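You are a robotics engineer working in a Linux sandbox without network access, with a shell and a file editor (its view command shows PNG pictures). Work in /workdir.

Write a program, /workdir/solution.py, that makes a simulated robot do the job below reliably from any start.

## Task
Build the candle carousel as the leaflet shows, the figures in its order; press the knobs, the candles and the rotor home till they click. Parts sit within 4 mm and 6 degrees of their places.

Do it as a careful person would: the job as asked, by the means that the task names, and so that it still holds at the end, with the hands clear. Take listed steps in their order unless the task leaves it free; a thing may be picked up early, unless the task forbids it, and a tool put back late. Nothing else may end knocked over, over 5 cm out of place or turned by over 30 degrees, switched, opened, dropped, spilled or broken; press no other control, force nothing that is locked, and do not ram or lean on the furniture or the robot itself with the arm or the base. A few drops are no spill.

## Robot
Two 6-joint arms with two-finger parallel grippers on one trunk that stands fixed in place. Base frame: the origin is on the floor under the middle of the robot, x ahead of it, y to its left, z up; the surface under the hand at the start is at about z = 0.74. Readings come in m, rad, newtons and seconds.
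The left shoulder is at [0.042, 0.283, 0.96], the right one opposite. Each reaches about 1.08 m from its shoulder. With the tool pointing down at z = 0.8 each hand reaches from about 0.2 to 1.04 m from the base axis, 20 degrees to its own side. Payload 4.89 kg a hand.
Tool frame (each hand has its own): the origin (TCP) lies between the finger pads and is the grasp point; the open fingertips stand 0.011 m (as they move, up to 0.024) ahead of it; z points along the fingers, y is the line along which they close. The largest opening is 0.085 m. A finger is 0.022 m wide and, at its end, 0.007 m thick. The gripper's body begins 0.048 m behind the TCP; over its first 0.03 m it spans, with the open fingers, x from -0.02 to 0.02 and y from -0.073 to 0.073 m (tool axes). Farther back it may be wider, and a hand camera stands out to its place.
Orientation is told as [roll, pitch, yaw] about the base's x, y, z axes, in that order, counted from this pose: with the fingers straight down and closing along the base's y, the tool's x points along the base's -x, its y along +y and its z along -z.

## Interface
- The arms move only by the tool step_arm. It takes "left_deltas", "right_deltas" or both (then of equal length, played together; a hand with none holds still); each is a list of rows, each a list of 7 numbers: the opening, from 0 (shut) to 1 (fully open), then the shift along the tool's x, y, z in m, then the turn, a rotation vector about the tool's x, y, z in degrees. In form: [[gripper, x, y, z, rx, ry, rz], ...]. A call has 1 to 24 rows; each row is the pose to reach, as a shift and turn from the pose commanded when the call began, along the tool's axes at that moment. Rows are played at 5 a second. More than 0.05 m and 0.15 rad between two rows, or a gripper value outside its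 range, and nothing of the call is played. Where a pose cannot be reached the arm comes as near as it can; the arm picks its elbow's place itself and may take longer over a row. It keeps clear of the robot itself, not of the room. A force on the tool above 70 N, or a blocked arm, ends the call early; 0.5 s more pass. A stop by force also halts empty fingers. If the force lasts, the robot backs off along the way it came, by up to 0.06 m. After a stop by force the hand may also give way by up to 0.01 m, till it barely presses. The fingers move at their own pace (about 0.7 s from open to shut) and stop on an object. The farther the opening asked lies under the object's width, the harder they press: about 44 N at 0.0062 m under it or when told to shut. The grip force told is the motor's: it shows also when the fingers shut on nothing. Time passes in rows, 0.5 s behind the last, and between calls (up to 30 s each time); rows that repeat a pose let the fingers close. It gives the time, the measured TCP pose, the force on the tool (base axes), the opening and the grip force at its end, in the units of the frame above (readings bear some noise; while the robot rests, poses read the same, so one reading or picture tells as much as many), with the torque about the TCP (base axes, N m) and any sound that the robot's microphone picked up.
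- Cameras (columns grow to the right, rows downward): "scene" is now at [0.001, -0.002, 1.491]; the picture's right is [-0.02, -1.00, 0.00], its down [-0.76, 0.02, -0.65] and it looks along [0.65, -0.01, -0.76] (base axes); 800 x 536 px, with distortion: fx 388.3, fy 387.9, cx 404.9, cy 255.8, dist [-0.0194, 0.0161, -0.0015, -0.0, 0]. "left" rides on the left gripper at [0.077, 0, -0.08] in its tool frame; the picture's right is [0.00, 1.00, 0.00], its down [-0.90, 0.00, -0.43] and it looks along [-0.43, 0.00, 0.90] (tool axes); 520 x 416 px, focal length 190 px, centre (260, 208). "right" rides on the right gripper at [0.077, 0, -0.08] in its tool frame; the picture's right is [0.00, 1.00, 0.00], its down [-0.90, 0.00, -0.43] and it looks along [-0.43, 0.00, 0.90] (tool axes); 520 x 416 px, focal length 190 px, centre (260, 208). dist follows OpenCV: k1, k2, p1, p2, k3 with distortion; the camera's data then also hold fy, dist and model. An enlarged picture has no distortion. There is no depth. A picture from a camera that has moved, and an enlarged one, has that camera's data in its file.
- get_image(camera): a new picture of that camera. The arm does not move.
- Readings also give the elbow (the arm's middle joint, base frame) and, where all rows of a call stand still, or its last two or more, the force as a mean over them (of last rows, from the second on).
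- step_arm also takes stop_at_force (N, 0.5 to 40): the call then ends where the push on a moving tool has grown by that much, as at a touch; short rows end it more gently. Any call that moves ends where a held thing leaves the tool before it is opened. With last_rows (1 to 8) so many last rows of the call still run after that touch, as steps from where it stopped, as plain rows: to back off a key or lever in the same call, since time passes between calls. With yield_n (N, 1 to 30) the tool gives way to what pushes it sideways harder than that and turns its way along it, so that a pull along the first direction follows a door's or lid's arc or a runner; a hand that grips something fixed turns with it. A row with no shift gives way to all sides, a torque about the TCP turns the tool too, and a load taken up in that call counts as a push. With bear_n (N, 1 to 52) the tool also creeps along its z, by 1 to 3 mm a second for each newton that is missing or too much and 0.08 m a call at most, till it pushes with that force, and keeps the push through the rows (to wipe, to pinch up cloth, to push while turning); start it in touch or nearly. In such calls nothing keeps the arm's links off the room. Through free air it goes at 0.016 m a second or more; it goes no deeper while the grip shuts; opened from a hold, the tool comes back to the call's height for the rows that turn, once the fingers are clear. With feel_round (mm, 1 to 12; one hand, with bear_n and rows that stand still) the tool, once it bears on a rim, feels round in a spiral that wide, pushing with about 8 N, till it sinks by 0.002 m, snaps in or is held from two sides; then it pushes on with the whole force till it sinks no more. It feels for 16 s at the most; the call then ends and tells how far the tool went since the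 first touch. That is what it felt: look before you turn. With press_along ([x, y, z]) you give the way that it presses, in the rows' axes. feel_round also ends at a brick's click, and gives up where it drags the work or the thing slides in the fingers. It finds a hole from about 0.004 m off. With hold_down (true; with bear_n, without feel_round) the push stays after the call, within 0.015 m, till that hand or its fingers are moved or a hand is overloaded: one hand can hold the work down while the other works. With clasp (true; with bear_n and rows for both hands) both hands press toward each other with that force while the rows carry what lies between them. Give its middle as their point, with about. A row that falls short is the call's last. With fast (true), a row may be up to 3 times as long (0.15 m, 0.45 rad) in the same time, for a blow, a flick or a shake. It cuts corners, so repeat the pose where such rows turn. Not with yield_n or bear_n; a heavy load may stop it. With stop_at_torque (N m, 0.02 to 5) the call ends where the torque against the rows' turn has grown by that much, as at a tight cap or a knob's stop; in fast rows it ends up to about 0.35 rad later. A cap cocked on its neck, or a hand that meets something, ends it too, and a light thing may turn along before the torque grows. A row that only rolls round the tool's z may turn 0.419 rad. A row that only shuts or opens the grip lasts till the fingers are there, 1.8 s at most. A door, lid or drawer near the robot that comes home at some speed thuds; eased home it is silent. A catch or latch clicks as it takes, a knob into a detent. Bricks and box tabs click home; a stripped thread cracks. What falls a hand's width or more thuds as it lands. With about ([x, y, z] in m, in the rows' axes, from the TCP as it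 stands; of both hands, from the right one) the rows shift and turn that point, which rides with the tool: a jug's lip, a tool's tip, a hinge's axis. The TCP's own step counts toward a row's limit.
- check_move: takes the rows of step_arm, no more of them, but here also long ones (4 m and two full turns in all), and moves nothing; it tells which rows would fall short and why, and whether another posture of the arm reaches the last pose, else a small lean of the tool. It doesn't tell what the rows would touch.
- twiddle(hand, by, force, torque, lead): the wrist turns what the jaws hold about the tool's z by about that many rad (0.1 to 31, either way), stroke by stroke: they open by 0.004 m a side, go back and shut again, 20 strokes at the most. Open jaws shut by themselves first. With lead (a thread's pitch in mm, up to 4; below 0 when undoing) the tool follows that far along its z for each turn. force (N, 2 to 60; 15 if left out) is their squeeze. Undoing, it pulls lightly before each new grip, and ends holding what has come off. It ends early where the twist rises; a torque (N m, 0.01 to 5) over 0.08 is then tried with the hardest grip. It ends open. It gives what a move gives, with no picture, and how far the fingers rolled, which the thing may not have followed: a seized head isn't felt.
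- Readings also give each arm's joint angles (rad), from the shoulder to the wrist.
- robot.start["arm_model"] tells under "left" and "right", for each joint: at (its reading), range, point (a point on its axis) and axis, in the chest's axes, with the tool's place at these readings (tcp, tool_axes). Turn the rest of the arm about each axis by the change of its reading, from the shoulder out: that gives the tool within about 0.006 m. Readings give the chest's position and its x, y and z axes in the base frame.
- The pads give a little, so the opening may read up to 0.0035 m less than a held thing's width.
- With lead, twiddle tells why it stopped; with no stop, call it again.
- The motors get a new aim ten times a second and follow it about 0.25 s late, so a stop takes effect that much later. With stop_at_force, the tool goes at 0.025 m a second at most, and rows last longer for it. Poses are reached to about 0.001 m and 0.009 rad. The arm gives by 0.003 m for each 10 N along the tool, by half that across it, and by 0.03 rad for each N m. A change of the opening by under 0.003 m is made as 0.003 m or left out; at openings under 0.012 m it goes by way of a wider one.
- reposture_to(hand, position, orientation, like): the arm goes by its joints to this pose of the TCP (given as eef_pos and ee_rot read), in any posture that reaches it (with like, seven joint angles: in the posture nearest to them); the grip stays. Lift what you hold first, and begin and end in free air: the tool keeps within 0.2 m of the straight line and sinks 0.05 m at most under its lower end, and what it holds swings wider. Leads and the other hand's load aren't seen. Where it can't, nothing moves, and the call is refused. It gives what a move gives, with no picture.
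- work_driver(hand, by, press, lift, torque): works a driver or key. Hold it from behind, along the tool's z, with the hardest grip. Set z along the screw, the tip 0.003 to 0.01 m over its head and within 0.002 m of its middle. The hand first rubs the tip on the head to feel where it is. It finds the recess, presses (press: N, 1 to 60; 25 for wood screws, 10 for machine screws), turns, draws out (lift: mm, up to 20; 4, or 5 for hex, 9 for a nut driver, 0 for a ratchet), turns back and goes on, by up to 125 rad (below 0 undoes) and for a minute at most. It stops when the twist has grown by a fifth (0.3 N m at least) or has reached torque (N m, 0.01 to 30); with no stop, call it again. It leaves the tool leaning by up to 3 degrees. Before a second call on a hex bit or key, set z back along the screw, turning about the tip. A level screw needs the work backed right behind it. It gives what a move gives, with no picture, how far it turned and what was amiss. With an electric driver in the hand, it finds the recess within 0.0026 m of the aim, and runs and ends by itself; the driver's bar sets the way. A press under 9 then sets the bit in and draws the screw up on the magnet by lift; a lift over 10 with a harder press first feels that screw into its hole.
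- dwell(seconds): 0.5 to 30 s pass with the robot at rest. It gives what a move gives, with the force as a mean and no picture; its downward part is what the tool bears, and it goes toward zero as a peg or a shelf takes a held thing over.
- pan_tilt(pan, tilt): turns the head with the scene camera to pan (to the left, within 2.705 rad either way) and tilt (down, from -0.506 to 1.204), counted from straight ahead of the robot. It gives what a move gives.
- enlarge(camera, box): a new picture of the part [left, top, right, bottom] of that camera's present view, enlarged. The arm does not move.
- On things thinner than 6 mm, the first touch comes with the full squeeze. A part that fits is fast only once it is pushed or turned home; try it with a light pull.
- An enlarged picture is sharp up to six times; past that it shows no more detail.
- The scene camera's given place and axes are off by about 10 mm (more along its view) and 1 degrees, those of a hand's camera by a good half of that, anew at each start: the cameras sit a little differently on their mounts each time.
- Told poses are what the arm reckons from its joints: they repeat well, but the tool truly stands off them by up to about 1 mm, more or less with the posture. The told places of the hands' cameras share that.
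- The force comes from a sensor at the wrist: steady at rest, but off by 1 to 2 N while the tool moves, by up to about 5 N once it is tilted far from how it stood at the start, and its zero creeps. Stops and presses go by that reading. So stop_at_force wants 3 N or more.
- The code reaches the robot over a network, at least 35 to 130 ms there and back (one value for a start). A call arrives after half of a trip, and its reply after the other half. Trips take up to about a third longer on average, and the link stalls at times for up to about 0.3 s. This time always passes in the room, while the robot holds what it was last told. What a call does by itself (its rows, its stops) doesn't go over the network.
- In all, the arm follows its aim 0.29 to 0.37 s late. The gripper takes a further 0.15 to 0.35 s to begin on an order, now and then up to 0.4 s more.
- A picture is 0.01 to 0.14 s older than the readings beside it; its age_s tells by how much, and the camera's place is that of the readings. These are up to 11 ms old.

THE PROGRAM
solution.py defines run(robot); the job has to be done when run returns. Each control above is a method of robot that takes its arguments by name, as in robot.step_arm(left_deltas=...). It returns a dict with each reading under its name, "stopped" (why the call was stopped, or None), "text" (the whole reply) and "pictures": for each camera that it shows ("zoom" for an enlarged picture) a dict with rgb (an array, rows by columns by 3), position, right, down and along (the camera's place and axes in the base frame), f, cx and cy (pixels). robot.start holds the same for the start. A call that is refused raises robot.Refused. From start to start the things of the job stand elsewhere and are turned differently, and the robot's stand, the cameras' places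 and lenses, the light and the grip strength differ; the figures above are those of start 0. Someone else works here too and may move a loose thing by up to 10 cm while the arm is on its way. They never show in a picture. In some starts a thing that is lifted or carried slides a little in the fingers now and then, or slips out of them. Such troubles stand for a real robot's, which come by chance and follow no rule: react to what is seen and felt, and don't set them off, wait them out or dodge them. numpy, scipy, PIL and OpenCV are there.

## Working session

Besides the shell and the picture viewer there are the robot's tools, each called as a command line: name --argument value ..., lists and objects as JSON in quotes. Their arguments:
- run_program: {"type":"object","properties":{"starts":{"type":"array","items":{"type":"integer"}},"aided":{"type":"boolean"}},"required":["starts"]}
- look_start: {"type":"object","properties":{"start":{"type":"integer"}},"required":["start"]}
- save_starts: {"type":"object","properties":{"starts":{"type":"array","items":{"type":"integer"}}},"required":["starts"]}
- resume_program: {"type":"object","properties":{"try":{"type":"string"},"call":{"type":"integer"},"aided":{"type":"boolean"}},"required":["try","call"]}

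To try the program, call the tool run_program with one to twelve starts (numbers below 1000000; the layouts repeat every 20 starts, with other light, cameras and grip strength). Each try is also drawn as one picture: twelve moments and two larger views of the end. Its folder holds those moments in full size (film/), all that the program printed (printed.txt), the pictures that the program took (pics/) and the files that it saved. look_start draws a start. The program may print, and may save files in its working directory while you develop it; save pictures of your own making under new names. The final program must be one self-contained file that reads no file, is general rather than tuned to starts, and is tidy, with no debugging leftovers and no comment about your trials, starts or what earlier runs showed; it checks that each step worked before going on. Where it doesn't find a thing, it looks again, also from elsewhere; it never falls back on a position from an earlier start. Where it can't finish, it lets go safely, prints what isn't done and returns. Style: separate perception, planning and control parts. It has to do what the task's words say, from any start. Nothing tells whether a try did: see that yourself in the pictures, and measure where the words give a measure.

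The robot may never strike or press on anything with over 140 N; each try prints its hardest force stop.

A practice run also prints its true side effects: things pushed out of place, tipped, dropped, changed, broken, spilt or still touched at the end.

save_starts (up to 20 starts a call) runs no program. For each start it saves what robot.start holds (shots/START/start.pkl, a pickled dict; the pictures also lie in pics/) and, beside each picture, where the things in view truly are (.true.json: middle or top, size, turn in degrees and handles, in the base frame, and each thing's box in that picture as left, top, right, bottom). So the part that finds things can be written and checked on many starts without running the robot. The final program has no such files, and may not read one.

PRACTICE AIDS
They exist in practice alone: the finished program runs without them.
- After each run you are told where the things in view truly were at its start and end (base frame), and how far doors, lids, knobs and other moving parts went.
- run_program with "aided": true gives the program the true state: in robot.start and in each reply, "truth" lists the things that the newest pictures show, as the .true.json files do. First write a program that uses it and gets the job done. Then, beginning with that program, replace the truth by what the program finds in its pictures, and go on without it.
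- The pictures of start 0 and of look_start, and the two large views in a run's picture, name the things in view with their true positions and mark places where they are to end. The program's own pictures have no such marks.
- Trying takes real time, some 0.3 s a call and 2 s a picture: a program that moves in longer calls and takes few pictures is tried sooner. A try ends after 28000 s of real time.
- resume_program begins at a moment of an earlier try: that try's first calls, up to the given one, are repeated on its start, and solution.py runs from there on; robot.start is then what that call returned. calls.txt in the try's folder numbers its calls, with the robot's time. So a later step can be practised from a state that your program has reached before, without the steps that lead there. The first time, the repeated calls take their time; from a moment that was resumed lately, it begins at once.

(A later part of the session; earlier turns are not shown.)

```bash
cd /workdir; sed -n 1,290p src/planner.py
```

```text
from kinematics import *
# ======================================================================================
# Planning, part 2: free room and routes.
# ======================================================================================

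LINK_RADIUS = 0.045
WRIST_RADIUS, WRIST_START, WRIST_END = 0.039, -0.096, -0.2
SIGHT_LINE = np.linspace((0.077, 0, -0.08), (0.02, 0, -0.005), 10)
TOUCHING = 0.5 * MM
TRAVEL_ROOM = 12 * MM
DETOURS = ((0.6, 0.1, 1.08), (0.5, 0.25, 1.15), (0.6, 0.1, 1.22), (0.7, 0.3, 1.15))


def rows_along(corners, stride, swing=0.13):
    """Poses from the first corner through the others, at most `stride` m and `swing` rad apart."""
    poses = []
    for start, end in zip(corners, corners[1:]):
        step = inverse(start) @ end
        count = int(max(np.linalg.norm(step[:3, 3]) / stride, np.linalg.norm(turn_vector(step[:3, :3])) / swing)) + 1
        poses += [between(start, end, (k + 1) / count) for k in range(count)]
    return poses


def at_height(pose, height):
    return shifted(pose, UP * (height - pose[2, 3]))


def hand_angles(tool):
    return Rotation.from_matrix(tool[:3, :3] @ tool_axes(0)).as_euler("ZXY")


def strays(planned, tool):
    """Whether a tool pose lies too far from the planned one for the plan to hold."""
    return np.any(np.linalg.norm(offset(planned, tool).reshape(2, 3), axis=1) > (6 * MM, 8 * DEG))


def righted(tool):
    """A pose somewhat higher, with the fingers straight down."""
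    return make_pose(tool[:3, 3] + UP * 0.06, tool_axes(hand_angles(tool)[0]))


def glides(start, end):
    """Straight ways between two tool poses, with the hand turning the short and the long way round."""
    first, last = hand_angles(start), hand_angles(end)
    short = wrap(last - first)
    for change in (short, short - (np.copysign(2 * np.pi, short[0]), 0, 0)):
        count = int(max(np.linalg.norm((end - start)[:3, 3]) / 0.035, np.linalg.norm(change) / 0.125)) + 1
        yield [make_pose((start + share * (end - start))[:3, 3],
                         Rotation.from_euler("ZXY", first + share * change).as_matrix() @ tool_axes(0))
               for share in np.linspace(0, 1, count + 1)]


class Room:
    """The free room for one arm with a given opening and load (a thing in the tool's frame).

    headroom: how far the hand has to stay over the floor.
    """

    def __init__(self, obstacles, floor, kinematics, opening, load=None, headroom=0.0):
        self.obstacles, self.floor, self.kinematics, self.headroom = obstacles, floor, kinematics, headroom
        blocks, extras = zip(*hand_blocks(round(opening, 3)))
        self.middles, self.halves = np.array([(block.middle, block.half) for block in blocks]).transpose(1, 0, 2)
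        self.vertices = np.array([block.vertices for block in blocks])
        self.extras = np.array([*extras, 4 * MM, 15 * MM])
        self.load = None if load is None else load.cloud[::len(load.cloud) // 200 + 1]

    def gaps(self, tool, links, reaching_down):
        """How far each piece of the hand, the wrist and the arm stays from everything else.

        Fingers that are `reaching_down` may end close over the table or over a thing.
        """
        near = self.obstacles.query_ball_point(transform(tool, (0, 0, -0.085)), 0.15)
        points = np.vstack([self.obstacles.data[near], UP * 9])
        local = transform(inverse(tool), points)
        soles = transform(tool, self.vertices)[..., 2].min(axis=1)
        excess = np.maximum(np.abs(local[:, None] - self.middles) - self.halves, 0)
        distances = np.sqrt(np.einsum("ijk,ijk->ij", excess, excess))
        finger = (self.extras[:-2] == 0) & reaching_down
        distances[finger & (points[:, 2:] < soles - TOUCHING)] = 1
        hand = np.minimum(distances.min(axis=0), np.where(finger, 1, soles - self.floor - self.headroom))
        wrist = np.hypot(np.maximum(np.hypot(*local[:, :2].T) - WRIST_RADIUS, 0),
                         local[:, 2] - np.clip(local[:, 2], WRIST_END, WRIST_START)).min()
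        arm = min(self.obstacles.query(links, distance_upper_bound=0.1)[0].min(), links[:, 2].min() - self.floor)
        return np.r_[hand, wrist, arm - LINK_RADIUS]

    def is_blind(self, tool):
        """Whether something stands between the camera and the fingers."""
        return self.obstacles.query(transform(tool, SIGHT_LINE), distance_upper_bound=9 * MM)[0].min() < np.inf

    def crowding(self, tool):
        """A cost that grows as the arm comes close to things or to its limits; infinite if it meets either."""
        posture = self.kinematics.posture(tool)
        if posture is None:
            return np.inf
        gaps = self.gaps(tool, posture[1], True)
        if gaps.min() < TOUCHING:
            return np.inf
        strain = 3 * np.exp(-self.kinematics.leeway(posture[0]) / 0.05)
        return np.exp((self.extras - gaps) / (3 * MM)).sum() + strain + 1.5 * self.is_blind(tool)

    def is_roomy(self, tool):
        """Whether the arm and its load stay well clear of everything."""
        posture = self.kinematics.posture(tool)
        if posture is None:
            return False
        if self.load is not None:
            load = transform(tool, self.load)
            gap = min(self.obstacles.query(load, distance_upper_bound=0.05)[0].min(), load[:, 2].min() - self.floor)
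            if gap < 1.5 * TRAVEL_ROOM:
                return False
        return np.all(self.gaps(tool, posture[1], False) > TRAVEL_ROOM + self.extras)

    def lookouts(self, tool, rise):
        """The lowest roomy pose at least `rise` over this one, and two beside it for a look from both sides."""
        for height in tool[2, 3] + rise + np.arange(0, 0.3, 0.015):
            top = at_height(tool, height)
            if self.is_roomy(top):
                for sides in ((-1, 1), (-2, 0), (2, 0)):
                    poses = [shifted(top, side * 0.035 * tool[:3, 1]) for side in sides]
                    if all(self.is_roomy(between(top, pose, share)) for pose in poses for share in (0.5, 1)):
                        return top, poses
        return None

    def tops(self, tool):
        """The roomy poses that are reached by going straight up from this one, which may be among things."""
        shaft = (shifted(tool, UP * rise) for rise in np.arange(0, 0.4, 0.012))
        shaft = itertools.dropwhile(lambda pose: not self.is_roomy(pose), shaft)
        shaft = itertools.takewhile(lambda pose: self.crowding(pose) < np.inf, shaft)
        return list(filter(self.is_roomy, list(shaft)[::3]))

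    def glide(self, starts, ends):
        """The lowest straight and roomy way from one of the starts to one of the ends, or None.

        It lingers at both ends, so that the arm cuts no corner.
        """
        for start, end in sorted(itertools.product(starts, ends), key=lambda pair: pair[0][2, 3] + pair[1][2, 3]):
            for poses in glides(start, end):
                postures = [self.kinematics.posture(pose) for pose in poses]
                if None in postures or np.abs(np.diff([joints for joints, _ in postures], axis=0)).max() > 0.6:
                    continue
                if all(map(self.is_roomy, poses)):
                    return [start, start, *poses, end, end]
        return None

    def route(self, start, goal):
        """Poses that lead up from the start, across and down to the goal, if need be by detours; or None."""
        exits, entries = self.tops(start), self.tops(goal)
        if not (exits and entries):
            return None
        stations = [exits, [righted(exits[0])], [righted(entries[0])], entries]
        stations += [[make_pose((x, self.kinematics.side * y, z), tool_axes(0))] for x, y, z in DETOURS]
        detours = range(4, len(stations))
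        leg = functools.cache(lambda first, second: self.glide(stations[first], stations[second]))
        for vias in ((), (1,), (2,), (1, 2), *((k,) for k in detours), *((1, k, 2) for k in detours)):
            pairs = list(zip((0, *vias), (*vias, 3)))
            if all(leg(*pair) for pair in pairs):
                return [*(pose for pair in pairs for pose in leg(*pair)), goal]
        return None


# ======================================================================================
# Planning, part 3: how to hold a part so that it can be both taken and put in.
# ======================================================================================

GRASP_PLAY = 10 * MM
RELEASE_PLAY = 7 * MM
TIP_ROOM = 1.5 * MM
LOOK_RISE = 0.06
AWKWARD = 3.0
SPINS = np.arange(0, 360, 15) * DEG
HANDY_AREA = np.array([(0.38, -0.4), (0.74, 0.4)])
HANDY_REACH = 0.48


@dataclass
class Grip:
    """Where a part is held: its width there and the height of the pads' lowest corner on it (mm).

    tilts: the angles (degrees) that the fingers may make with its axis when it stands;
    lower_soles: where else it may be held when it lies.
    """
    width: float
    sole: float
    tilts: tuple = (0, 15, 30, -15)
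    lower_soles: tuple = ()

    def tool_pose(self, tilt, inset=None):
        """The tool's pose in the part's frame; the part's axis passes `inset` mm inside that corner."""
        inset = np.interp(abs(tilt), (0, 15, 40), (11, 6, 4)) if inset is None else inset
        axes, side = tool_axes(0, tilt * DEG), np.copysign(1, tilt)
        corner = np.array([-side * inset, 0, self.sole]) * MM
        return make_pose(corner - axes @ (side * 11 * MM, 0, finger_reach(self.width * MM)), axes)


FIGURE_GRIP = Grip(24, 2, (0, 15, 25, 35, 45, -15, -30))
GRIPS = {BEARING: Grip(20, 8), SPINDLE: Grip(6, 130, lower_soles=(100, 70, 40)), TURNTABLE: Grip(17.5, 7.5, (35, 42, 50)),
         GNOME: FIGURE_GRIP, SNOWMAN: FIGURE_GRIP, FIR: FIGURE_GRIP, POST: Grip(16.5, 88, lower_soles=(62, 36)),
         CROSSBAR: Grip(24, 2, (0, 15, -15)), KNOB: Grip(18, 2), CANDLE: Grip(14, 34, lower_soles=(20,)),
         ROTOR: Grip(16, 24, (0, 15, -15))}


@dataclass(eq=False)
class Grasp:
    """The tool's pose in a part's frame as the fingers shut (`pick`) and once they have it (`hold`).

    slant: how much wider the part is between the fingers before they have turned it flush.
    """
    pick: np.ndarray
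    hold: np.ndarray
    width: float
    cost: float
    slant: float = 0.0

    @property
    def opening(self):
        return self.width + self.slant + GRASP_PLAY


def off_the_table(part, tool, width):
    """A tool pose in the part's frame, drawn back till the open fingers clear the table; and by how much."""
    corners = np.vstack([block.vertices for block, extra in hand_blocks(round(width + GRASP_PLAY, 3)) if not extra])
    world = part.pose @ tool
    sunk = part.cloud[:, 2].min() + TIP_ROOM - transform(world, corners)[:, 2].min()
    back = max(sunk, 0) / max(-world[2, 2], 1e-3)
    return tool @ make_pose(-back * UP), back


def width_between_pads(kind, tool):
    x, y, z = transform(inverse(tool), kind.cloud).T
    return 2 * np.abs(y[(np.abs(x) < 11 * MM) & (z < finger_reach(0))]).max(initial=0)


def standing_grasps(grip):
    """From any side. An upright hand is liked, with the camera on the side that sees the work."""
    for tilt, spin in itertools.product(grip.tilts, SPINS):
        hold = upright((0, 0, 0), spin) @ grip.tool_pose(tilt)
        yield Grasp(hold, hold, grip.width * MM, 0.4 * (tilt < 0) + 0.006 * abs(tilt))


def headstand_grasps(part):
    """So far aslant that the part can be laid on its side."""
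    over = make_pose(UP * part.kind.height, END_OVER_END)
    for grasp in standing_grasps(replace(GRIPS[part.kind], sole=3, tilts=(45, -45))):
        yield replace(grasp, pick=over @ grasp.pick, hold=over @ grasp.hold)


def bar_grasps(part):
    """Across the middle of the bar; if the hand leans aside, the bar tips flush with the pads."""
    grip = GRIPS[part.kind]
    for tilt, spin, roll in itertools.product(grip.tilts, (0, np.pi), (0, -4, 4, -8, 8)):
        tipped = make_pose(axes=turn([roll * DEG, 0, 0]))
        pick, _ = off_the_table(part, tipped @ upright((0, 0, 0), spin) @ grip.tool_pose(tilt), grip.width * MM)
        yield Grasp(pick, inverse(tipped) @ pick, grip.width * MM, 0.4 * (tilt < 0) + 0.01 * abs(tilt) + 0.15 * abs(roll))


def lying_grasps(part):
    """Across a part that lies on its side, with the fingers as deep as the table lets them."""
    grip, down = GRIPS[part.kind], heading(-part.pose[2, :2])
    for rank, sole in enumerate((grip.sole, *grip.lower_soles)):
        height = transform(part.pose, UP * (sole + 11) * MM)[2] - part.cloud[:, 2].min()
        depth = np.clip(height / MM, grip.width / 2, max(grip.width / 2, 9)) - TIP_ROOM / MM
        for tilt, side, roll in itertools.product((90, 80, 70, 60, 45), (1, -1), (0, -8, 8, -15, 15)):
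            tool = replace(grip, sole=sole).tool_pose(side * tilt, 22 * np.cos(tilt * DEG) - depth)
            tool = upright((0, 0, 0), down + (90 - 90 * side + roll) * DEG) @ tool
            hold, back = off_the_table(part, tool, grip.width * MM)
            bite = depth - back / MM
            cost = 0.4 * (side < 0) + 0.012 * (90 - tilt) + 0.3 * back / MM + 0.1 * rank + 4 * np.exp(-bite / 1.8)
            if bite > 2:
                yield Grasp(hold, hold, grip.width * MM, cost)


def endwise_grasps(part):
    """A short part that lies on its side, by its two ends: good only for moving it over the table."""
    for tilt, yaw in itertools.product((0, 15, 30, -15, -30), (-np.pi / 2, np.pi / 2)):
        axes = tool_axes(heading(part.pose[:3, 2]) + yaw, tilt * DEG)
        hold, _ = off_the_table(part, inverse(part.pose) @ make_pose(part.middle, axes), part.kind.height)
        yield Grasp(hold, hold, part.kind.height, 0.5 + 0.02 * abs(tilt))


def freeing_grasps(part):
    """Anywhere across a part that lies close beside something, even askew: good only for moving it over the table."""
    kind, along = part.kind, unit(part.pose[:3, 2] * (1, 1, 0))
    twists = [(0, 0), (15, 0), (-15, 0), (0, 15), (0, -15)] + [(0, 35), (0, -35)] * int(kind.height < 0.07)
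    spots = np.linspace(3 * MM, kind.height - 3 * MM, int(kind.height / 0.013) + 2)
    for spot, tilt, yaw, (roll, skew) in itertools.product(spots, (0, 20, -20, 40, -40), (0, np.pi), twists):
        axes, point = turn(along * roll * DEG) @ tool_axes(heading(along) + yaw, tilt * DEG), make_pose(spot * UP)
        hold = inverse(part.pose) @ make_pose(transform(part.pose, spot * UP) - 0.014 * axes[:, 2], axes)
        askew = point @ make_pose(axes=turn(part.pose[2, :3] * skew * DEG)) @ inverse(point)
        hold, _ = off_the_table(part, hold, width_between_pads(kind, hold))
        width = width_between_pads(kind, hold)
```

```bash
cd /workdir; sed -n 290,560p src/planner.py
```

```text
        width = width_between_pads(kind, hold)
        if transform(inverse(hold), spot * UP)[2] < finger_reach(width) - 1.5 * MM:
            cost = 0.5 + 0.01 * abs(tilt) + 0.02 * abs(roll) + 0.06 * abs(skew) + 10 * abs(spot - kind.height / 2)
            yield Grasp(askew @ hold, hold, width, cost, max(width_between_pads(kind, askew @ hold) - width, 0))


def grasps_of(part):
    if part.kind is CROSSBAR:
        return list(bar_grasps(part))
    if stands_on_head(part.pose):
        return list(headstand_grasps(part))
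    return list(lying_grasps(part) if lies(part.pose) else standing_grasps(GRIPS[part.kind]))


@dataclass(eq=False)
class Transfer:
    """A way to take a part somewhere: by which arm, held how, and to which pose."""
    part: Thing
    arm: object
    grasp: Grasp
    goal: np.ndarray
    cost: float
    to_seat: bool = False


class TransferPlanner:
    """Weighs the ways of moving one part by how near the arm comes to things at either end."""

    def __init__(self, arms, scene, part):
        self.arms, self.scene, self.part = arms, scene, part
        self.before, self.after = scene.obstacles(), scene.obstacles(part)
        self.firm = scene.obstacles(part, sway=False)
        self.known = {}

    def room(self, arm, opening, hold=None):
        """The room on the way to the part, or, given how it is held, on the way with it."""
        load = None if hold is None else Thing(self.part.kind, inverse(hold))
        return Room(self.after if load else self.before, self.scene.floor, arm.kinematics, opening, load)

    def crowding(self, arm, tool, opening):
        """What it costs to have the hand there; it may brush a swaying spindle if it has to. Failures are avoided."""
        key = (arm, opening, (tool.round(4) + 0.0).tobytes())
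            cost = Room(self.firm, self.scene.floor, arm.kinematics, opening).crowding(tool)
            if cost < np.inf and self.part.kind not in (TURNTABLE, CROSSBAR):
                cost = min(cost + AWKWARD, Room(self.after, self.scene.floor, arm.kinematics, opening).crowding(tool))
            failures = sum(np.linalg.norm(offset(pose, tool) / np.repeat((0.03, 0.4), 3)) < 1 for pose in arm.failed_at)
            self.known[key] = cost + 2 * failures

    def shaft(self, arm, tool, opening, rise, hold=None):
        """The lookout over a pose, and what the way down from there adds to the pose's crowding."""
        key = (arm, opening, (tool.round(4) + 0.0).tobytes(), rise)
            top, _ = self.room(arm, opening, hold).lookouts(tool, rise) or (None, None)
            self.known[key] = top, np.inf
            if top is not None:
                way = top[2, 3] - tool[2, 3]
                worst = max(self.crowding(arm, shifted(tool, UP * up), opening) for up in np.arange(0, way, 0.012))
                self.known[key] = top, worst - self.crowding(arm, tool, opening) + 2 * way

    def options(self, grasps, goals_for):
        for arm, grasp in itertools.product(self.arms, grasps):
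            pick = self.part.pose @ grasp.pick
            taking = 0 if arm.load else grasp.cost + arm.effort + self.crowding(arm, pick, grasp.opening)
            for goal in goals_for(grasp) if taking < np.inf else ():
                place = goal @ grasp.hold
                swing = np.arccos(np.clip((np.sum(pick[:3, :3] * place[:3, :3]) - 1) / 2, -1, 1))
                cost = taking + self.crowding(arm, place, grasp.width + RELEASE_PLAY) + 0.12 * swing
                if cost < np.inf:
                    yield Transfer(self.part, arm, grasp, goal, cost)

    def best(self, grasps, goals_for, rise):
        """The best transfer with a clear route, coming in at least `rise` over one of a grasp's goals; or None."""
        best, routes_left = None, 25
        for option in sorted(self.options(grasps, goals_for), key=lambda option: option.cost):
            if not routes_left or best and best.cost < option.cost + 0.6:
                break
            arm, grasp, pick = option.arm, option.grasp, self.part.pose @ option.grasp.pick
            opening = grasp.opening
            above_pick, taking = (pick, 0) if arm.load else self.shaft(arm, pick, opening, LOOK_RISE)
            above_goal, leaving = self.shaft(arm, option.goal @ grasp.hold, grasp.width + RELEASE_PLAY, rise, grasp.hold)
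            option.cost += taking + leaving
            if option.cost < (best.cost if best else np.inf):
                routes_left -= 1
                if (self.room(arm, grasp.width, grasp.hold).route(pick, above_goal)
                        and (arm.load or self.room(arm, opening).route(arm.aim, above_pick))):
                    best = option
        return best

    def grasps(self):
        """The grasps to choose from: just the present one if the part is in a hand."""
        arm = self.arms[0]
        return [Grasp(inverse(arm.load.pose), inverse(arm.load.pose), arm.width, 0.0)] if arm.load else grasps_of(self.part)

    def to_seat(self, step):
        seat, period = self.scene.seat(step), {TURNTABLE: 8, CROSSBAR: 12, ROTOR: 3}.get(step.kind, 1)
        if step is not TURNTABLE_STEP:
            seat = seat @ upright((0, 0, 0), heading((inverse(seat) @ self.scene.base.pose)[:3, 0]))
        goals = [seat @ upright((0, 0, 0), yaw) for yaw in SPINS[::period]]
        grasps = [grasp for grasp in self.grasps() if step not in FIGURE_STEPS or shows_the_peg(grasp)]
        transfer = self.best(grasps, lambda grasp: goals, rise_for(step))
        return transfer and replace(transfer, to_seat=True)

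    def open_places(self):
        """Three places on the table that have the most room and lie handy for an arm, best first."""
        part, places = self.part, self.scene.places
        places = places[np.all((places[:, :2] > HANDY_AREA[0]) & (places[:, :2] < HANDY_AREA[1]), axis=1)]
        reach = np.min([np.linalg.norm((places - arm.kinematics.root)[:, :2], axis=1) for arm in self.arms], axis=0)
        room = np.minimum(cKDTree(self.after.data[:, :2]).query(places[:, :2])[0], part.kind.length / 2 + 0.11)
        merits = room - 0.05 * np.linalg.norm(places - part.middle, axis=1) - 0.6 * np.maximum(HANDY_REACH - reach, 0)
        for _ in range(3):
            place = places[merits.argmax()]
            merits[np.linalg.norm(places - place, axis=1) < 0.12] = -np.inf
            yield place

    def to_open_place(self, step=None):
        """A transfer that stands the part up in an open place, or else lays it there so that it is handy to take."""
        places = [np.array([upright(place, yaw) for yaw in SPINS]) for place in self.open_places()]
        stood = None if stays_lying(self.part) else least_awkward(self.stood_at(goals, step) for goals in places)
        if not (lies(self.part.pose) or stays_lying(self.part)) or stood and stood.cost < 2.5 * AWKWARD:
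            return stood
        return least_awkward(map(self.laid_at, places)) or stood

    def stood_at(self, goals, step):
        """A transfer that stands the part at one of these goals; the way on to a step's seat counts in its cost."""
        transfer = self.best(self.grasps(), lambda grasp: goals, LOOK_RISE)
        if not (transfer and step):
            return transfer
        onward = TransferPlanner(self.arms, self.scene, Thing(self.part.kind, transfer.goal)).to_seat(step)
        return onward and replace(transfer, cost=transfer.cost + onward.cost)

    def laid_at(self, goals):
        """A transfer that lays the part on its side at the handiest of these goals, rolled so that the hand is on top."""
        troubles = np.minimum([self.trouble_taking(goal) for goal in goals], 10 * AWKWARD)
        goals = goals[troubles < troubles.min() + 1] @ lying_pose(self.part.kind)

        def goals_for(grasp):
            return goals @ upright((0, 0, 0), -heading(grasp.hold[:3, 2]))

        on_side = not self.arms[0].load and lies(self.part.pose) and not stands_on_head(self.part.pose)
        endwise = list(endwise_grasps(self.part)) if on_side and self.part.kind in (KNOB, BEARING, SNOWMAN) else []
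        transfer = self.best(self.grasps() + endwise, goals_for, LOOK_RISE)
        if on_side and not transfer:
            transfer = self.best(list(freeing_grasps(self.part)), goals_for, LOOK_RISE)
        return transfer and replace(transfer, cost=transfer.cost + troubles.min() + 1)

    def trouble_taking(self, goal):
        """How crowded a hand is that takes the part, once it lies there, aslant enough to bring it upright."""
        kind, grip = self.part.kind, GRIPS[self.part.kind]
        tool = goal @ lying_pose(kind) @ grip.tool_pose(70 if stays_lying(self.part) else 45)
        return min(self.crowding(arm, shifted(tool, UP * 5 * MM), grip.width * MM + GRASP_PLAY) for arm in self.arms)

    def up_again(self):
        """A transfer that takes a keeled-over spindle by its top and swings it up till it leans as it does at rest."""
        pose = self.part.pose
        swing = turn(unit(np.cross(pose[:3, 2], UP)) * (lean_of(pose) - RESTING_LEAN))
        goal = make_pose(transform(self.scene.seat(BEARING_STEP), np.array(SPINDLE_STEP.place) * MM), swing @ pose[:3, :3])
        grasps = [grasp for grasp in standing_grasps(GRIPS[SPINDLE]) if abs((pose @ grasp.pick)[2, 1]) < 0.1]
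        return self.best(grasps, lambda grasp: [goal], LOOK_RISE)

    def onto_top(self):
        """An arm, and the pose in which its shut fingertips rest on the part's top; or None."""
        top = transform(self.part.pose, UP * (self.part.kind.height + finger_reach(0)))
        options = itertools.product(self.arms, (make_pose(top, tool_axes(yaw)) for yaw in SPINS))
        costs = [(self.crowding(arm, tool, 0) + arm.effort, arm, tool) for arm, tool in options]
        for cost, arm, tool in sorted(costs, key=lambda option: option[0]):
            if cost < np.inf and self.room(arm, 0).route(arm.aim, shifted(tool, UP * 0.02)):
                return arm, tool
        return None


def least_awkward(transfers):
    """The first of these transfers that is not awkward, else the least awkward one; or None."""
    awkward = []
    for transfer in filter(None, transfers):
        if transfer.cost < AWKWARD:
            return transfer
        awkward.append(transfer)
    return min(awkward, key=lambda transfer: transfer.cost, default=None)


def rise_for(step):
    """How high over its seat a part is brought for a look."""
    return step.depth * MM + 0.04


def shows_the_peg(grasp):
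    """Whether the hand's tilt lets its camera watch the peg under a figure that is held like this."""
    return -32 * DEG < np.arctan2(-grasp.hold[2, 0], -grasp.hold[2, 2]) < 47 * DEG


def stays_lying(part):
    """Whether a part is laid, not stood, on the table: it would not stand, or is handier as it lies."""
    return part.kind in (SPINDLE, POST) or part.kind is KNOB and lies(part.pose)


# ======================================================================================
# Planning, part 4: the way down onto a seat.
# ======================================================================================

CROSSBAR_DIP = 2.5 * DEG
RESTING_LEAN = 4.5 * DEG


def tipping(scene, figures):
    """The swing about the spindle's foot that takes the turntable to where the weight of these figures will tip it."""
    turntable, foot = scene.built[TURNTABLE_STEP].pose, make_pose(scene.built[SPINDLE_STEP].pose[:3, 3])
    heavy_side = turntable[:3, :2] @ sum(np.array(step.place[:2]) for step in figures)
    if np.linalg.norm(heavy_side) < 1:
        return np.eye(4)
    axis = unit(UP + np.tan(RESTING_LEAN) * unit(heavy_side * (1, 1, 0)))
    return foot @ make_pose(axes=turn(np.cross(turntable[:3, 2], axis))) @ inverse(foot)


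def wedging(scene, spindle, side):
    """Poses of a seated spindle that shove its bearing against the ring's wall on one side, and leave it leaning there.

    A bearing that stands free in the ring may tip over under the weight of a single figure.
    """
    centre = at_height(scene.seat(BEARING_STEP), spindle[2, 3])[:3, 3]
    plumb = make_pose(centre, turn(np.cross(spindle[:3, 2], UP)) @ spindle[:3, :3])
    return [nudged(plumb, np.r_[(side * shove + UP * lift) * MM, np.cross(UP, side) * lean * DEG])
            for shove, lift, lean in ((0, 1, -2), (2.3, 1, -2), (2.3, 1, -2), (1, 0.3, 4))]


def gates_of(scene, step):
    """Where a part meets a tip or a mouth on its way down, as (pose, its own point there); and where it ends.

    The crossbar comes down aslant, so that it meets one post after the other.
    """
    seat, foot = scene.seat(step), np.zeros(3)
    if step.kind not in (TURNTABLE, CROSSBAR):
        return [(seat @ upright(UP * step.depth * MM), foot)], seat
    spindle = scene.built[SPINDLE_STEP]
    tip = transform(spindle.pose, UP * SPINDLE.height)
    if step.kind is TURNTABLE:
        seat = upright(spindle.pose[:3, 3] + np.array(step.place) * MM, heading(seat[:3, 0]))
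        return [(make_pose(tip, seat[:3, :3]), foot), (at_height(seat, tip[2] - 0.02), foot)], seat
    first, second = (transform(scene.seat(post), UP * POST.height) for post in POST_STEPS)
    seat = at_height(upright((first + second) / 2, heading(first - second)), seat[2, 3])
    aslant, holes = seat[:3, :3] @ turn([0, CROSSBAR_DIP, 0]), np.c_[SOCKET_PLACES, (0, 0)] * MM
    return [(make_pose(top - aslant @ hole, aslant), hole) for top, hole in zip((tip, first, second), (foot, *holes))], seat


class HoleSearch:
    """Where to aim next, given where a hole was expected and the spots at which a part did not go in."""

    SPOTS = table_grid(np.array([(-4, -4), (4.1, 4.1)]) * MM, 0.25 * MM, 0).reshape(-1, 3)

    def __init__(self, expected):
        self.spots = self.SPOTS + expected
        self.odds = np.exp(-np.linalg.norm(self.SPOTS, axis=1) / MM)

    def caught_from(self, spots):
        return np.exp(-(np.linalg.norm((spots[..., None, :] - self.spots)[..., :2], axis=-1) / (0.85 * MM)) ** 4)

    def rule_out(self, spot):
        self.odds *= 1 - 0.9 * self.caught_from(spot)

    def best_spot(self):
        return self.spots[np.argmax(self.caught_from(self.spots) @ self.odds)]
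```

```bash
cd /workdir; cat src/skills.py
```

```text
from arm import *
# ======================================================================================
# Control, part 2: getting about and looking.
# ======================================================================================

SURVEY_HEIGHT = 1.15
SURVEY_STOPS = ((0.47, 0.36, -20, 0), (0.76, 0.36, 5, 10), (0.80, 0.08, 30, 12), (0.62, 0.15, 75, 0), (0.50, 0.05, 15, 0))
SURVEY_BOXES = ([20, 0, 307, 230], [213, 0, 500, 230])
PARKING_PLACE = np.array([0.38, 0.62, 1.2])

# Ways to look at a spot: the hand's yaw and tilt (degrees), and where the spot is from the camera (m, tool axes).
CALIBRATION_LOOKS = ((-60, 20, (-0.03, 0, 0.2)), (0, 0, (-0.025, 0, 0.17)), (0, 35, (-0.035, 0, 0.24)),
                     (60, 10, (-0.025, 0, 0.17)), (120, 20, (-0.03, 0, 0.2)))
INSPECTION_LOOKS = ((-70, 25, (-0.04, 0, 0.26)), (-10, 40, (-0.04, 0, 0.26)), (50, 35, (-0.04, 0, 0.26)),
                    (110, 25, (-0.04, 0, 0.26)), (0, -20, (0.04, 0, 0.26)))
CLOSE_LOOKS = ((-90, 20, (-0.04, 0, 0.18)), (0, 20, (-0.04, 0, 0.18)), (90, 20, (-0.04, 0, 0.18)),
               (0, -35, (0.02, 0, 0.18)))
ALL_ROUND_LOOKS = ((0, 30, (-0.04, 0, 0.28)), (0, 0, (-0.04, 0.17, 0.25)), (0, -15, (0.05, 0, 0.27)),
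                   (0, 0, (-0.04, -0.17, 0.25)))


class Lookout:
    """Moves the arms through the room, one at a time, and keeps the scene up to date."""

    def __init__(self, robot):
        self.arms = [Arm(robot, "right"), Arm(robot, "left")]
        self.scene, self.ready, self.surveys, self.just_inspected = None, False, 0, False

    @property
    def sidestep(self):
        """A shift that differs from one survey to the next, so that each looks from elsewhere."""
        return np.array([0.62, 0.41, 0]) * self.surveys % 1 * (-0.05, 0.05, 0)

    def room(self, arm):
        opening = arm.width if arm.load else arm.opening
        return Room(self.scene.obstacles(), self.scene.floor, arm.kinematics, opening, arm.load, self.scene.headroom)

    def travel(self, arm, goal):
        for other in self.arms:
            if other is not arm:
                self.park(other)
        route = self.room(arm).route(arm.aim, goal)
        if route is None:
            raise Trouble("there is no clear route")
        arm.parked = False
        arm.move(*route)

    def park(self, arm):
        if not arm.parked:
            place = make_pose(PARKING_PLACE * (1, arm.kinematics.side, 1), tool_axes(0))
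            route = self.room(arm).route(arm.aim, place) if self.scene else None
            arm.move(*(route or [at_height(arm.aim, max(SURVEY_HEIGHT, arm.aim[2, 3]))] * 3 + [place]))
            arm.parked = True

    def survey(self):
        """Views that cover the table, from high above it."""
        views, shift = [], self.sidestep
        self.surveys += 1
        for arm, other in (self.arms[::-1], self.arms):
            self.park(other)
            if self.scene:
                self.park(arm)
            arm.opening, arm.parked, side = FULL_OPENING, False, arm.kinematics.side
            arm.move(at_height(arm.aim, max(SURVEY_HEIGHT, arm.aim[2, 3])))
            for x, y, yaw, tilt in SURVEY_STOPS:
                arm.move(make_pose(((x, y, SURVEY_HEIGHT) + shift) * (1, side, 1), tool_axes(side * yaw * DEG, tilt * DEG)))
                views += [arm.view(box) for box in SURVEY_BOXES]
        return views

    def look_around(self, arm, points, looks):
        """Views of some points from several sides, each from as near as there is room."""
        views, middle = [], (points.min(axis=0) + points.max(axis=0)) / 2
        if not arm.load:
            arm.set_fingers(FULL_OPENING)
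        room = self.room(arm)
        for yaw, tilt, sight in looks:
            axes = tool_axes(-arm.kinematics.side * yaw * DEG, tilt * DEG)
            for scale in np.arange(1, 2, 0.15):
                tool = make_pose(middle - axes @ (arm.camera.mount[:3, 3] + scale * np.array(sight)), axes)
                if room.is_roomy(tool) and room.route(arm.aim, tool):
                    self.travel(arm, tool)
                    views.append(arm.look_at(points, 5 * MM))
                    break
        return views

    def look_about(self, arm, place, radius):
        """Wide views of the table around a place."""
        middle = np.r_[place[:2], self.scene.floor] + self.sidestep
        return self.look_around(arm, middle + circle(radius, 0), ALL_ROUND_LOOKS)

    def look_over(self, arm, tool, rise, *sights):
        """Goes to the lookout over a tool pose; gives it, and views of each (points, room) from both its sides."""
        lookouts = self.room(arm).lookouts(tool, rise)
        if lookouts is None:
            raise Trouble("there is no room to look")
        top, (first, second) = lookouts
        self.travel(arm, first)
        views = [arm.look_at(*sight) for sight in sights]
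        arm.move(second)
        return top, views + [arm.look_at(*sight) for sight in sights]

    def get_ready(self):
        """Finds the base, then the true mounts of both cameras, and with their help the parts."""
        views = self.survey()
        base = find_base([arm.camera for arm in self.arms], views)
        if base is None:
            raise Trouble("the base was not found")
        self.scene = Scene(base)
        self.scene.take_stock(views)
        for arm in self.arms:
            base = recalibrate(self.look_around(arm, base.cloud, CALIBRATION_LOOKS), base)
            if base.quality < 0.7:
                raise Trouble("the close views of the base do not agree")
        self.scene = Scene(base)
        self.scene.take_stock(views)
        self.ready = True

    def measure_build(self, steps, views):
        """Measures the base and the parts of these steps; they must be found, unless an inspection has just done so."""
        if self.scene.measure_base(views) is False and not self.just_inspected:
            raise Trouble("the base is not where it was")
        for step in steps:
            if self.scene.measure_built(step, views) is False and not self.just_inspected:
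                raise Trouble(f"the {step.kind.name} is not where it was put")
        self.just_inspected = False


# ======================================================================================
# Control, part 3: taking parts and putting them in.
# ======================================================================================

TOUCH_FORCE, SEAT_FORCE, GRIP_PRESS_FORCE, TOP_PRESS_FORCE = 4, 6, 30, 50
LIGHT_PUSH, GUIDING_PUSH = 1.4, 6
HOVER, GRIP_DOUBT = 2.5 * MM, 3.5 * MM
HOPS, MISSES_PER_GRIP = 16, 3

# How far outside its peg a figure is aimed, try by try: a peg that is pushed down swings outward, into the hole.
OUTWARD_AIMS = np.array([0.9, 0.9, 1.8, 0.2, 2.6, 1.3]) * MM


def supports_of(step):
    """The steps whose parts show where this step's part has to go."""
    if step.kind is CROSSBAR:
        return [SPINDLE_STEP, *POST_STEPS]
    return [SPINDLE_STEP, TURNTABLE_STEP] if step.host is TURNTABLE_STEP else [step.host] * bool(step.host)


def tool_for(arm, pose, goal, height=0.0):
    """The tool's pose with its load this high over a pose, and turned about its axis to be most like `goal`."""
    spin = heading((inverse(pose) @ goal)[:3, 0])
    if arm.load.kind is CROSSBAR:
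        spin -= wrap(spin, np.pi)
    return pose @ upright(UP * height, spin) @ inverse(arm.load.pose)


class Builder(Lookout):
    def build(self, step):
        """Does one step of the leaflet, or what is left of it, and checks the result."""
        if step not in self.scene.built:
            transfer = self.fetch(step)
            self.put_in(transfer.arm, step, transfer.goal)
            self.check(transfer.arm, step)
        if step.clicks and step not in self.scene.pressed:
            self.check(self.press_from_above(step), step)

    # ---- taking and setting down

    def fetch(self, step):
        """Gets a part for this step into a hand, held so that it can be put in; gives the way to its seat."""
        stagings = 0
        for _ in range(6):
            arm = next((arm for arm in self.arms if arm.load), None)
            if arm:
                promising = arm.load.kind is step.kind and arm.misses < MISSES_PER_GRIP
                transfer = promising and TransferPlanner([arm], self.scene, arm.carried).to_seat(step)
                if transfer:
                    return transfer
                self.put_away(arm)
            parts = [part for part in self.scene.loose if part.kind is step.kind]
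            if not parts:
                raise Trouble(f"no {step.kind.name} was found", next(iter(self.scene.last_seen(step.kind)), None))
            transfer = least_awkward(self.plan(part, step, stagings) for part in parts)
            if transfer is None:
                raise Trouble(f"there is no way to get at the {step.kind.name}", parts[0])
            if self.take(transfer) and not transfer.to_seat:
                self.set_down(transfer.arm, transfer.goal)
                stagings += 1
        raise Trouble(f"the {step.kind.name} could not be taken")

    def plan(self, part, step, stagings):
        """A transfer of a part straight to its seat, or first to an open place if it is awkward to get at; or None."""
        planner = TransferPlanner(self.arms, self.scene, part)
        direct, may_stage = planner.to_seat(step), stagings < 1 + (lies(part.pose) and not stays_lying(part))
        if direct and (direct.cost < AWKWARD or not may_stage):
            return direct
        return min(filter(None, (direct, planner.to_open_place(step))), key=lambda each: each.cost, default=None)

    def take(self, transfer):
        """Looks at a part from close by and takes it; tells False if it lies too far off for this transfer."""
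        scene, part, arm, grasp = self.scene, transfer.part, transfer.arm, transfer.grasp
        arm.opening, arm.target = grasp.opening, part.pose @ grasp.pick
        top, views = self.look_over(arm, arm.target, LOOK_RISE, (part.cloud, 12 * MM))
        others = scene.near(part.middle, 0.2, part)
        seen = measure_resting(part, views, others, scene.floor)
        if seen.quality < SEEN:
            scene.refuted.append(part.middle)
            raise Trouble(f"the {part.kind.name} is not where it was", part)
        expected, part.pose = part.pose, nearest_turn(seen, part.pose)
        if drift(part.kind, expected, part.pose) > 4 * MM or strays(arm.target, part.pose @ grasp.pick):
            return False
        self.reach_for(arm, part, part.pose @ grasp.pick, top)
        last_view = arm.look_at(part.cloud, 5 * MM)
        if fit(part, [last_view], table_freedom(part, MM), others=others).quality < 0.6 * seen.quality:
            raise Trouble(f"the {part.kind.name} has been moved", part)
        part.pose = fit(part, [*views, last_view], table_freedom(part, MM), others=others).pose
        self.grip(arm, part, grasp)
        arm.feel(shifted(arm.aim, 0.025 * (UP if lies(part.pose) else part.pose[:3, 2])), 5 * MM, 12)
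        return True

    def reach_for(self, arm, part, pick, top):
        """Brings the open fingers down around a part; if it lies, they may touch what it lies on."""
        arm.move(at_height(pick, top[2, 3]))
        if not arm.feel(pick, 5 * MM, TOUCH_FORCE):
            if not lies(part.pose) or (arm.pose - pick)[2, 3] > 4 * MM:
                raise Trouble("the fingers met something", part)
            arm.play([at_height(pick, arm.pose[2, 3] + 1 * MM)])

    def grip(self, arm, part, grasp):
        arm.set_fingers(0)
        if abs(arm.width - grasp.width) > GRIP_DOUBT:
            arm.set_fingers(grasp.opening)
            raise Trouble(f"the fingers missed the {part.kind.name}", part)
        self.scene.loose.remove(part)
        arm.load_width, arm.target, arm.misses = arm.width, None, 0
        pads = transform(inverse(part.pose) @ arm.pose, UP * 15 * MM)
        held = Thing(part.kind, inverse(arm.pose) @ part.pose)
        arm.load = Thing(part.kind, settled_in_hand(held, UP * np.clip(pads[2], 0, part.kind.height)))
        arm.load = measure_gripped(arm.load, arm.look_at(arm.carried.cloud, 5 * MM, through_load=True))
        arm.taken_from = arm.carried.pose

    def check_load(self, arm):
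        """Looks whether the part has slid in the fingers, and allows for it; tells by how much.

        If it has slid out of sight, it will be set down and taken anew.
        """
        before, seen = arm.load, measure_held(arm.load, arm.look_at(arm.carried.cloud, 10 * MM, through_load=True))
        if seen.quality < 0.45:
            arm.misses = MISSES_PER_GRIP
            return np.inf
        arm.load = seen
        return drift(before.kind, before.pose, seen.pose)

    def let_go(self, arm, push=0.0):
        """Eases off till the arm gives by `push` at most, opens a little and draws off; gives the part as it was left."""
        arm.play([at_height(arm.aim, max(arm.aim[2, 3], arm.pose[2, 3] - push))])
        part, arm.load, arm.target = arm.carried, None, None
        arm.set_fingers(arm.width + RELEASE_PLAY)
        arm.move(shifted(arm.aim, -0.06 * arm.aim[:3, 2] if part.kind is TURNTABLE else UP * 0.03), stride=0.01)
        return part

    def set_down(self, arm, goal):
        planned = goal @ inverse(arm.load.pose)
        self.travel(arm, shifted(planned, UP * LOOK_RISE))
        self.check_load(arm)
        tool = goal @ inverse(arm.load.pose)
        if strays(planned, tool) and self.room(arm).crowding(tool) == np.inf:
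            raise Trouble(f"the {arm.load.kind.name} slid in the fingers")
        arm.move(shifted(tool, UP * 0.03))
        arm.feel(shifted(tool, UP * 4 * MM), 5 * MM, TOUCH_FORCE)
        arm.feel(shifted(tool, -UP * 3 * MM), 1 * MM, TOUCH_FORCE)
        part = self.let_go(arm)
        self.scene.loose.insert(0, part)
        if lies(part.pose) and part.kind is not KNOB:
            self.scene.confirm(part, self.look_around(arm, part.cloud, CLOSE_LOOKS))

    def put_away(self, arm):
        """Sets the load down in an open place, or else where it was taken from."""
        transfer = TransferPlanner([arm], self.scene, arm.carried).to_open_place()
        self.set_down(arm, transfer.goal if transfer else arm.taken_from)

    # ---- putting in

    def put_in(self, arm, step, goal):
        """Brings the held part over its seat, turned like `goal`, lowers it home and lets it go."""
        scene, arm.target = self.scene, goal @ inverse(arm.load.pose)
        gates, _ = gates_of(scene, step)
        top, views = self.look_over(arm, arm.target, rise_for(step), (scene.build_cloud, 5 * MM),
                                    (transform(*gates[0])[None], 25 * MM))
        self.measure_build(supports_of(step), views)
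        if np.linalg.norm((scene.seat(step) - goal)[:3, 3]) > 10 * MM:
            raise Trouble(f"the place for the {step.kind.name} has moved")
        near = tool_for(arm, gates_of(scene, step)[0][0][0], goal, 0.015)
        arm.move(at_height(near, top[2, 3]), near, stride=0.02)
        if self.check_load(arm) > 3 * MM:
            raise Trouble(f"the {step.kind.name} slid in the fingers")
        arm.clicked = False
        if step in FIGURE_STEPS:
            self.watch_peg(arm, step, views)
            self.lower_figure(arm, step, goal)
        else:
            self.lower(arm, step, goal)
        if step is SPINDLE_STEP:
            self.wedge_bearing(arm, inverse(arm.load.pose), about_z(-15 * DEG) @ scene.front)
        scene.built[step] = self.let_go(arm, 3 * MM * step.clicks)
        if step is TURNTABLE_STEP:
            scene.built[step].pose = nearest_turn(scene.built[step], scene.seat(step))
        if step in FIGURE_STEPS:
            scene.built[step].pose = scene.seat(step)
            self.watch_peg(arm, step)
        if step.clicks and arm.clicked:
            scene.pressed[step] = True

    def lower(self, arm, step, goal):
        """Lowers a part through its gates till it is felt to sit; presses it if it is to click."""
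        (gates, seat), aside = gates_of(self.scene, step), np.zeros(3)
        for gate, point in gates:
            aside = self.thread(arm, goal, gate, point, aside, LIGHT_PUSH if step.kind in (TURNTABLE, CROSSBAR) else GUIDING_PUSH)
        seat = shifted(seat, aside)
        if arm.feel(tool_for(arm, seat, goal, 2.5 * MM), 3 * MM, SEAT_FORCE):
            arm.feel(tool_for(arm, seat, goal, -4 * MM), 1 * MM, SEAT_FORCE)
        if step.clicks:
            self.press(arm, GRIP_PRESS_FORCE, 2 * MM)
        if (inverse(seat) @ arm.carried.pose)[2, 3] > min(0.6 * step.depth, 8) * MM:
            raise Trouble(f"the {step.kind.name} does not go down")

    def thread(self, arm, goal, gate, point, expected, push):
        """Feels a point of the part past a tip or a mouth, trying aside if it catches; gives how far aside.

        A crossbar that catches may swing between the pads at a push too light to be felt, so it is watched.
        """
        search, way = HoleSearch(expected), -gate[:3, 2] * (HOVER + 3.5 * MM)
        for _ in range(HOPS):
            aside = search.best_spot()
            above = tool_for(arm, shifted(gate, aside), goal, HOVER)
            free = arm.feel(above, 3 * MM, TOUCH_FORCE)
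            if free:
                arm.steady(above, transform(arm.load.pose, point))
            start, free = arm.aim, free and arm.sink(way, push)
            search.rule_out(transform(arm.carried.pose, point) - transform(gate, point))
            if not (arm.load.kind is CROSSBAR and self.check_load(arm) > 2 * MM) and free:
                return aside + np.cross(unit(way), np.cross((arm.aim - start)[:3, 3], unit(way)))
            arm.play([at_height(arm.aim, above[2, 3] + 0.5 * MM)])
        raise Trouble(f"the {arm.load.kind.name} does not go in")

    def wedge_bearing(self, arm, hold, side):
        """hold: the tool's pose in the frame of the spindle that it holds."""
        poses = [pose @ hold for pose in wedging(self.scene, arm.pose @ inverse(hold), side)]
        arm.play(rows_along([arm.aim, *poses], 2 * MM))

    def lower_figure(self, arm, step, goal):
        """Lowers a figure onto its peg. The turntable gives way to a push too light to be felt, so it is watched."""
        for outward in OUTWARD_AIMS:
            for height in (5 * MM, HOVER):
                seat = self.scene.seat(step)
                seat = shifted(seat, outward * unit(seat[:3, 3] - transform(self.scene.built[step.host].pose, 6 * MM * UP)))
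                above = tool_for(arm, seat, goal, PEG.height + height)
                arm.move(above, stride=5 * MM)
                tipped = self.watch_peg(arm, step)
            arm.steady(above, arm.load.pose[:3, 3])
            rest, free, gap = min(tipped, 0.7 * MM), True, np.inf
            while free and gap > 1.6 * MM:
                free = arm.sink(-seat[:3, 2] * 1.25 * MM, LIGHT_PUSH)
                sunk = rest - self.watch_peg(arm, step)
                gap = (inverse(self.scene.seat(step)) @ arm.carried.pose)[2, 3]
                free &= sunk < (1.5 if gap > PEG.height - 1.2 * MM else 3) * MM
            if gap < 6 * MM:
                return self.ease_down(arm, step, min(gap, 1.6 * MM))
            arm.move(at_height(arm.aim, above[2, 3] + 3 * MM), stride=2 * MM)
            self.watch_peg(arm, step)
        raise Trouble(f"the {step.kind.name} does not go on its peg")

    def ease_down(self, arm, step, gap):
        """Sets a figure flush and lets the turntable take its weight gently: if it swung over, it might keel over."""
        scene, figure = self.scene, arm.carried.pose
        swing, axis = tipping(scene, [*scene.figures, step]), scene.built[TURNTABLE_STEP].pose[:3, 2]
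        flush = nudged(figure, np.r_[-axis * (gap - 0.6 * MM), np.cross(figure[:3, 2], axis)])
        arm.move(swing @ flush @ inverse(figure) @ arm.aim, stride=1 * MM)
        scene.move(SPINDLE_STEP, swing @ scene.built[SPINDLE_STEP].pose)
        self.watch_peg(arm, step)

    def watch_peg(self, arm, step, earlier_views=()):
        tipped = self.scene.measure_peg(step, [*earlier_views, arm.look_at(self.scene.built[step.host].cloud, 5 * MM)])
        if tipped is None:
            raise Trouble("the turntable is not where it was")
        return tipped

    def press(self, arm, force, travel):
        """Pushes straight down, a little harder each time, till it clicks or that force or travel is reached."""
        lowest = arm.pose[2, 3] - travel
        for _ in range(20):
            if arm.clicked or arm.force[2] > force or arm.pose[2, 3] < lowest:
                return
            arm.play(rows_along([arm.aim, shifted(arm.aim, -UP * 1.5 * MM)], 1.01 * MM))

    def press_from_above(self, step):
        """Presses a part home with the shut fingertips; gives the arm that did it."""
        found = TransferPlanner(self.arms, self.scene, self.scene.built[step]).onto_top()
        if found is None:
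            raise Trouble(f"there is no room to press the {step.kind.name}")
        arm, tool = found
        arm.opening, arm.clicked = 0.0, False
        self.travel(arm, shifted(tool, UP * 0.02))
        arm.feel(shifted(tool, -UP * 4 * MM), 2 * MM, TOUCH_FORCE)
        self.press(arm, TOP_PRESS_FORCE, 10 * MM)
        self.scene.pressed[step] = arm.clicked
        arm.move(shifted(tool, UP * 0.015), stride=0.01)
        return arm

    def right_spindle(self):
        """Swings a keeled-over spindle up again, with all that it carries; gives the arm that did it."""
        scene, spindle = self.scene, self.scene.built[SPINDLE_STEP]
        transfer = TransferPlanner(self.arms, scene, spindle).up_again()
        if transfer is None:
            raise Trouble("there is no way to get at the spindle")
        arm, grasp = transfer.arm, transfer.grasp
        arm.opening, arm.target = grasp.opening, spindle.pose @ grasp.pick
        top, views = self.look_over(arm, arm.target, LOOK_RISE, (spindle.cloud, 12 * MM))
        self.measure_build([SPINDLE_STEP], views)
        self.reach_for(arm, spindle, spindle.pose @ grasp.pick, top)
        arm.set_fingers(0)
        if abs(arm.width - grasp.width) < GRIP_DOUBT:
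            start, end = (pose @ make_pose(UP * 2 * MM) for pose in (spindle.pose, transfer.goal))
            if arm.play([between(start, end, share) @ grasp.hold for share in np.linspace(0, 1, ROWS_PER_CALL)]):
                arm.feel(shifted(arm.aim, -UP * 5 * MM), 1 * MM, TOUCH_FORCE)
                self.wedge_bearing(arm, grasp.hold, unit(spindle.pose[:3, 2] * (1, 1, 0)))
                scene.move(BEARING_STEP, scene.seat(BEARING_STEP))
                scene.move(SPINDLE_STEP, transfer.goal)
                scene.checked -= set(FIGURE_STEPS)
        arm.set_fingers(grasp.opening)
        arm.move(shifted(arm.aim, UP * LOOK_RISE), stride=0.01)
        return arm

    def check(self, arm, step):
        """Looks whether the part of this step is home."""
        scene = self.scene
        _, views = self.look_over(arm, arm.aim, 0.025, (scene.build_cloud, 5 * MM), (scene.built[step].cloud, 10 * MM))
        self.measure_build([each for each in supports_of(step) if each is not BEARING_STEP], views)
        found = scene.measure_built(step, views, proud=True)
        if not (found and scene.is_home(step) or found is not False and scene.pressed.get(step)):
            raise Trouble(f"the {step.kind.name} is not home")
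        scene.settle(step)
```

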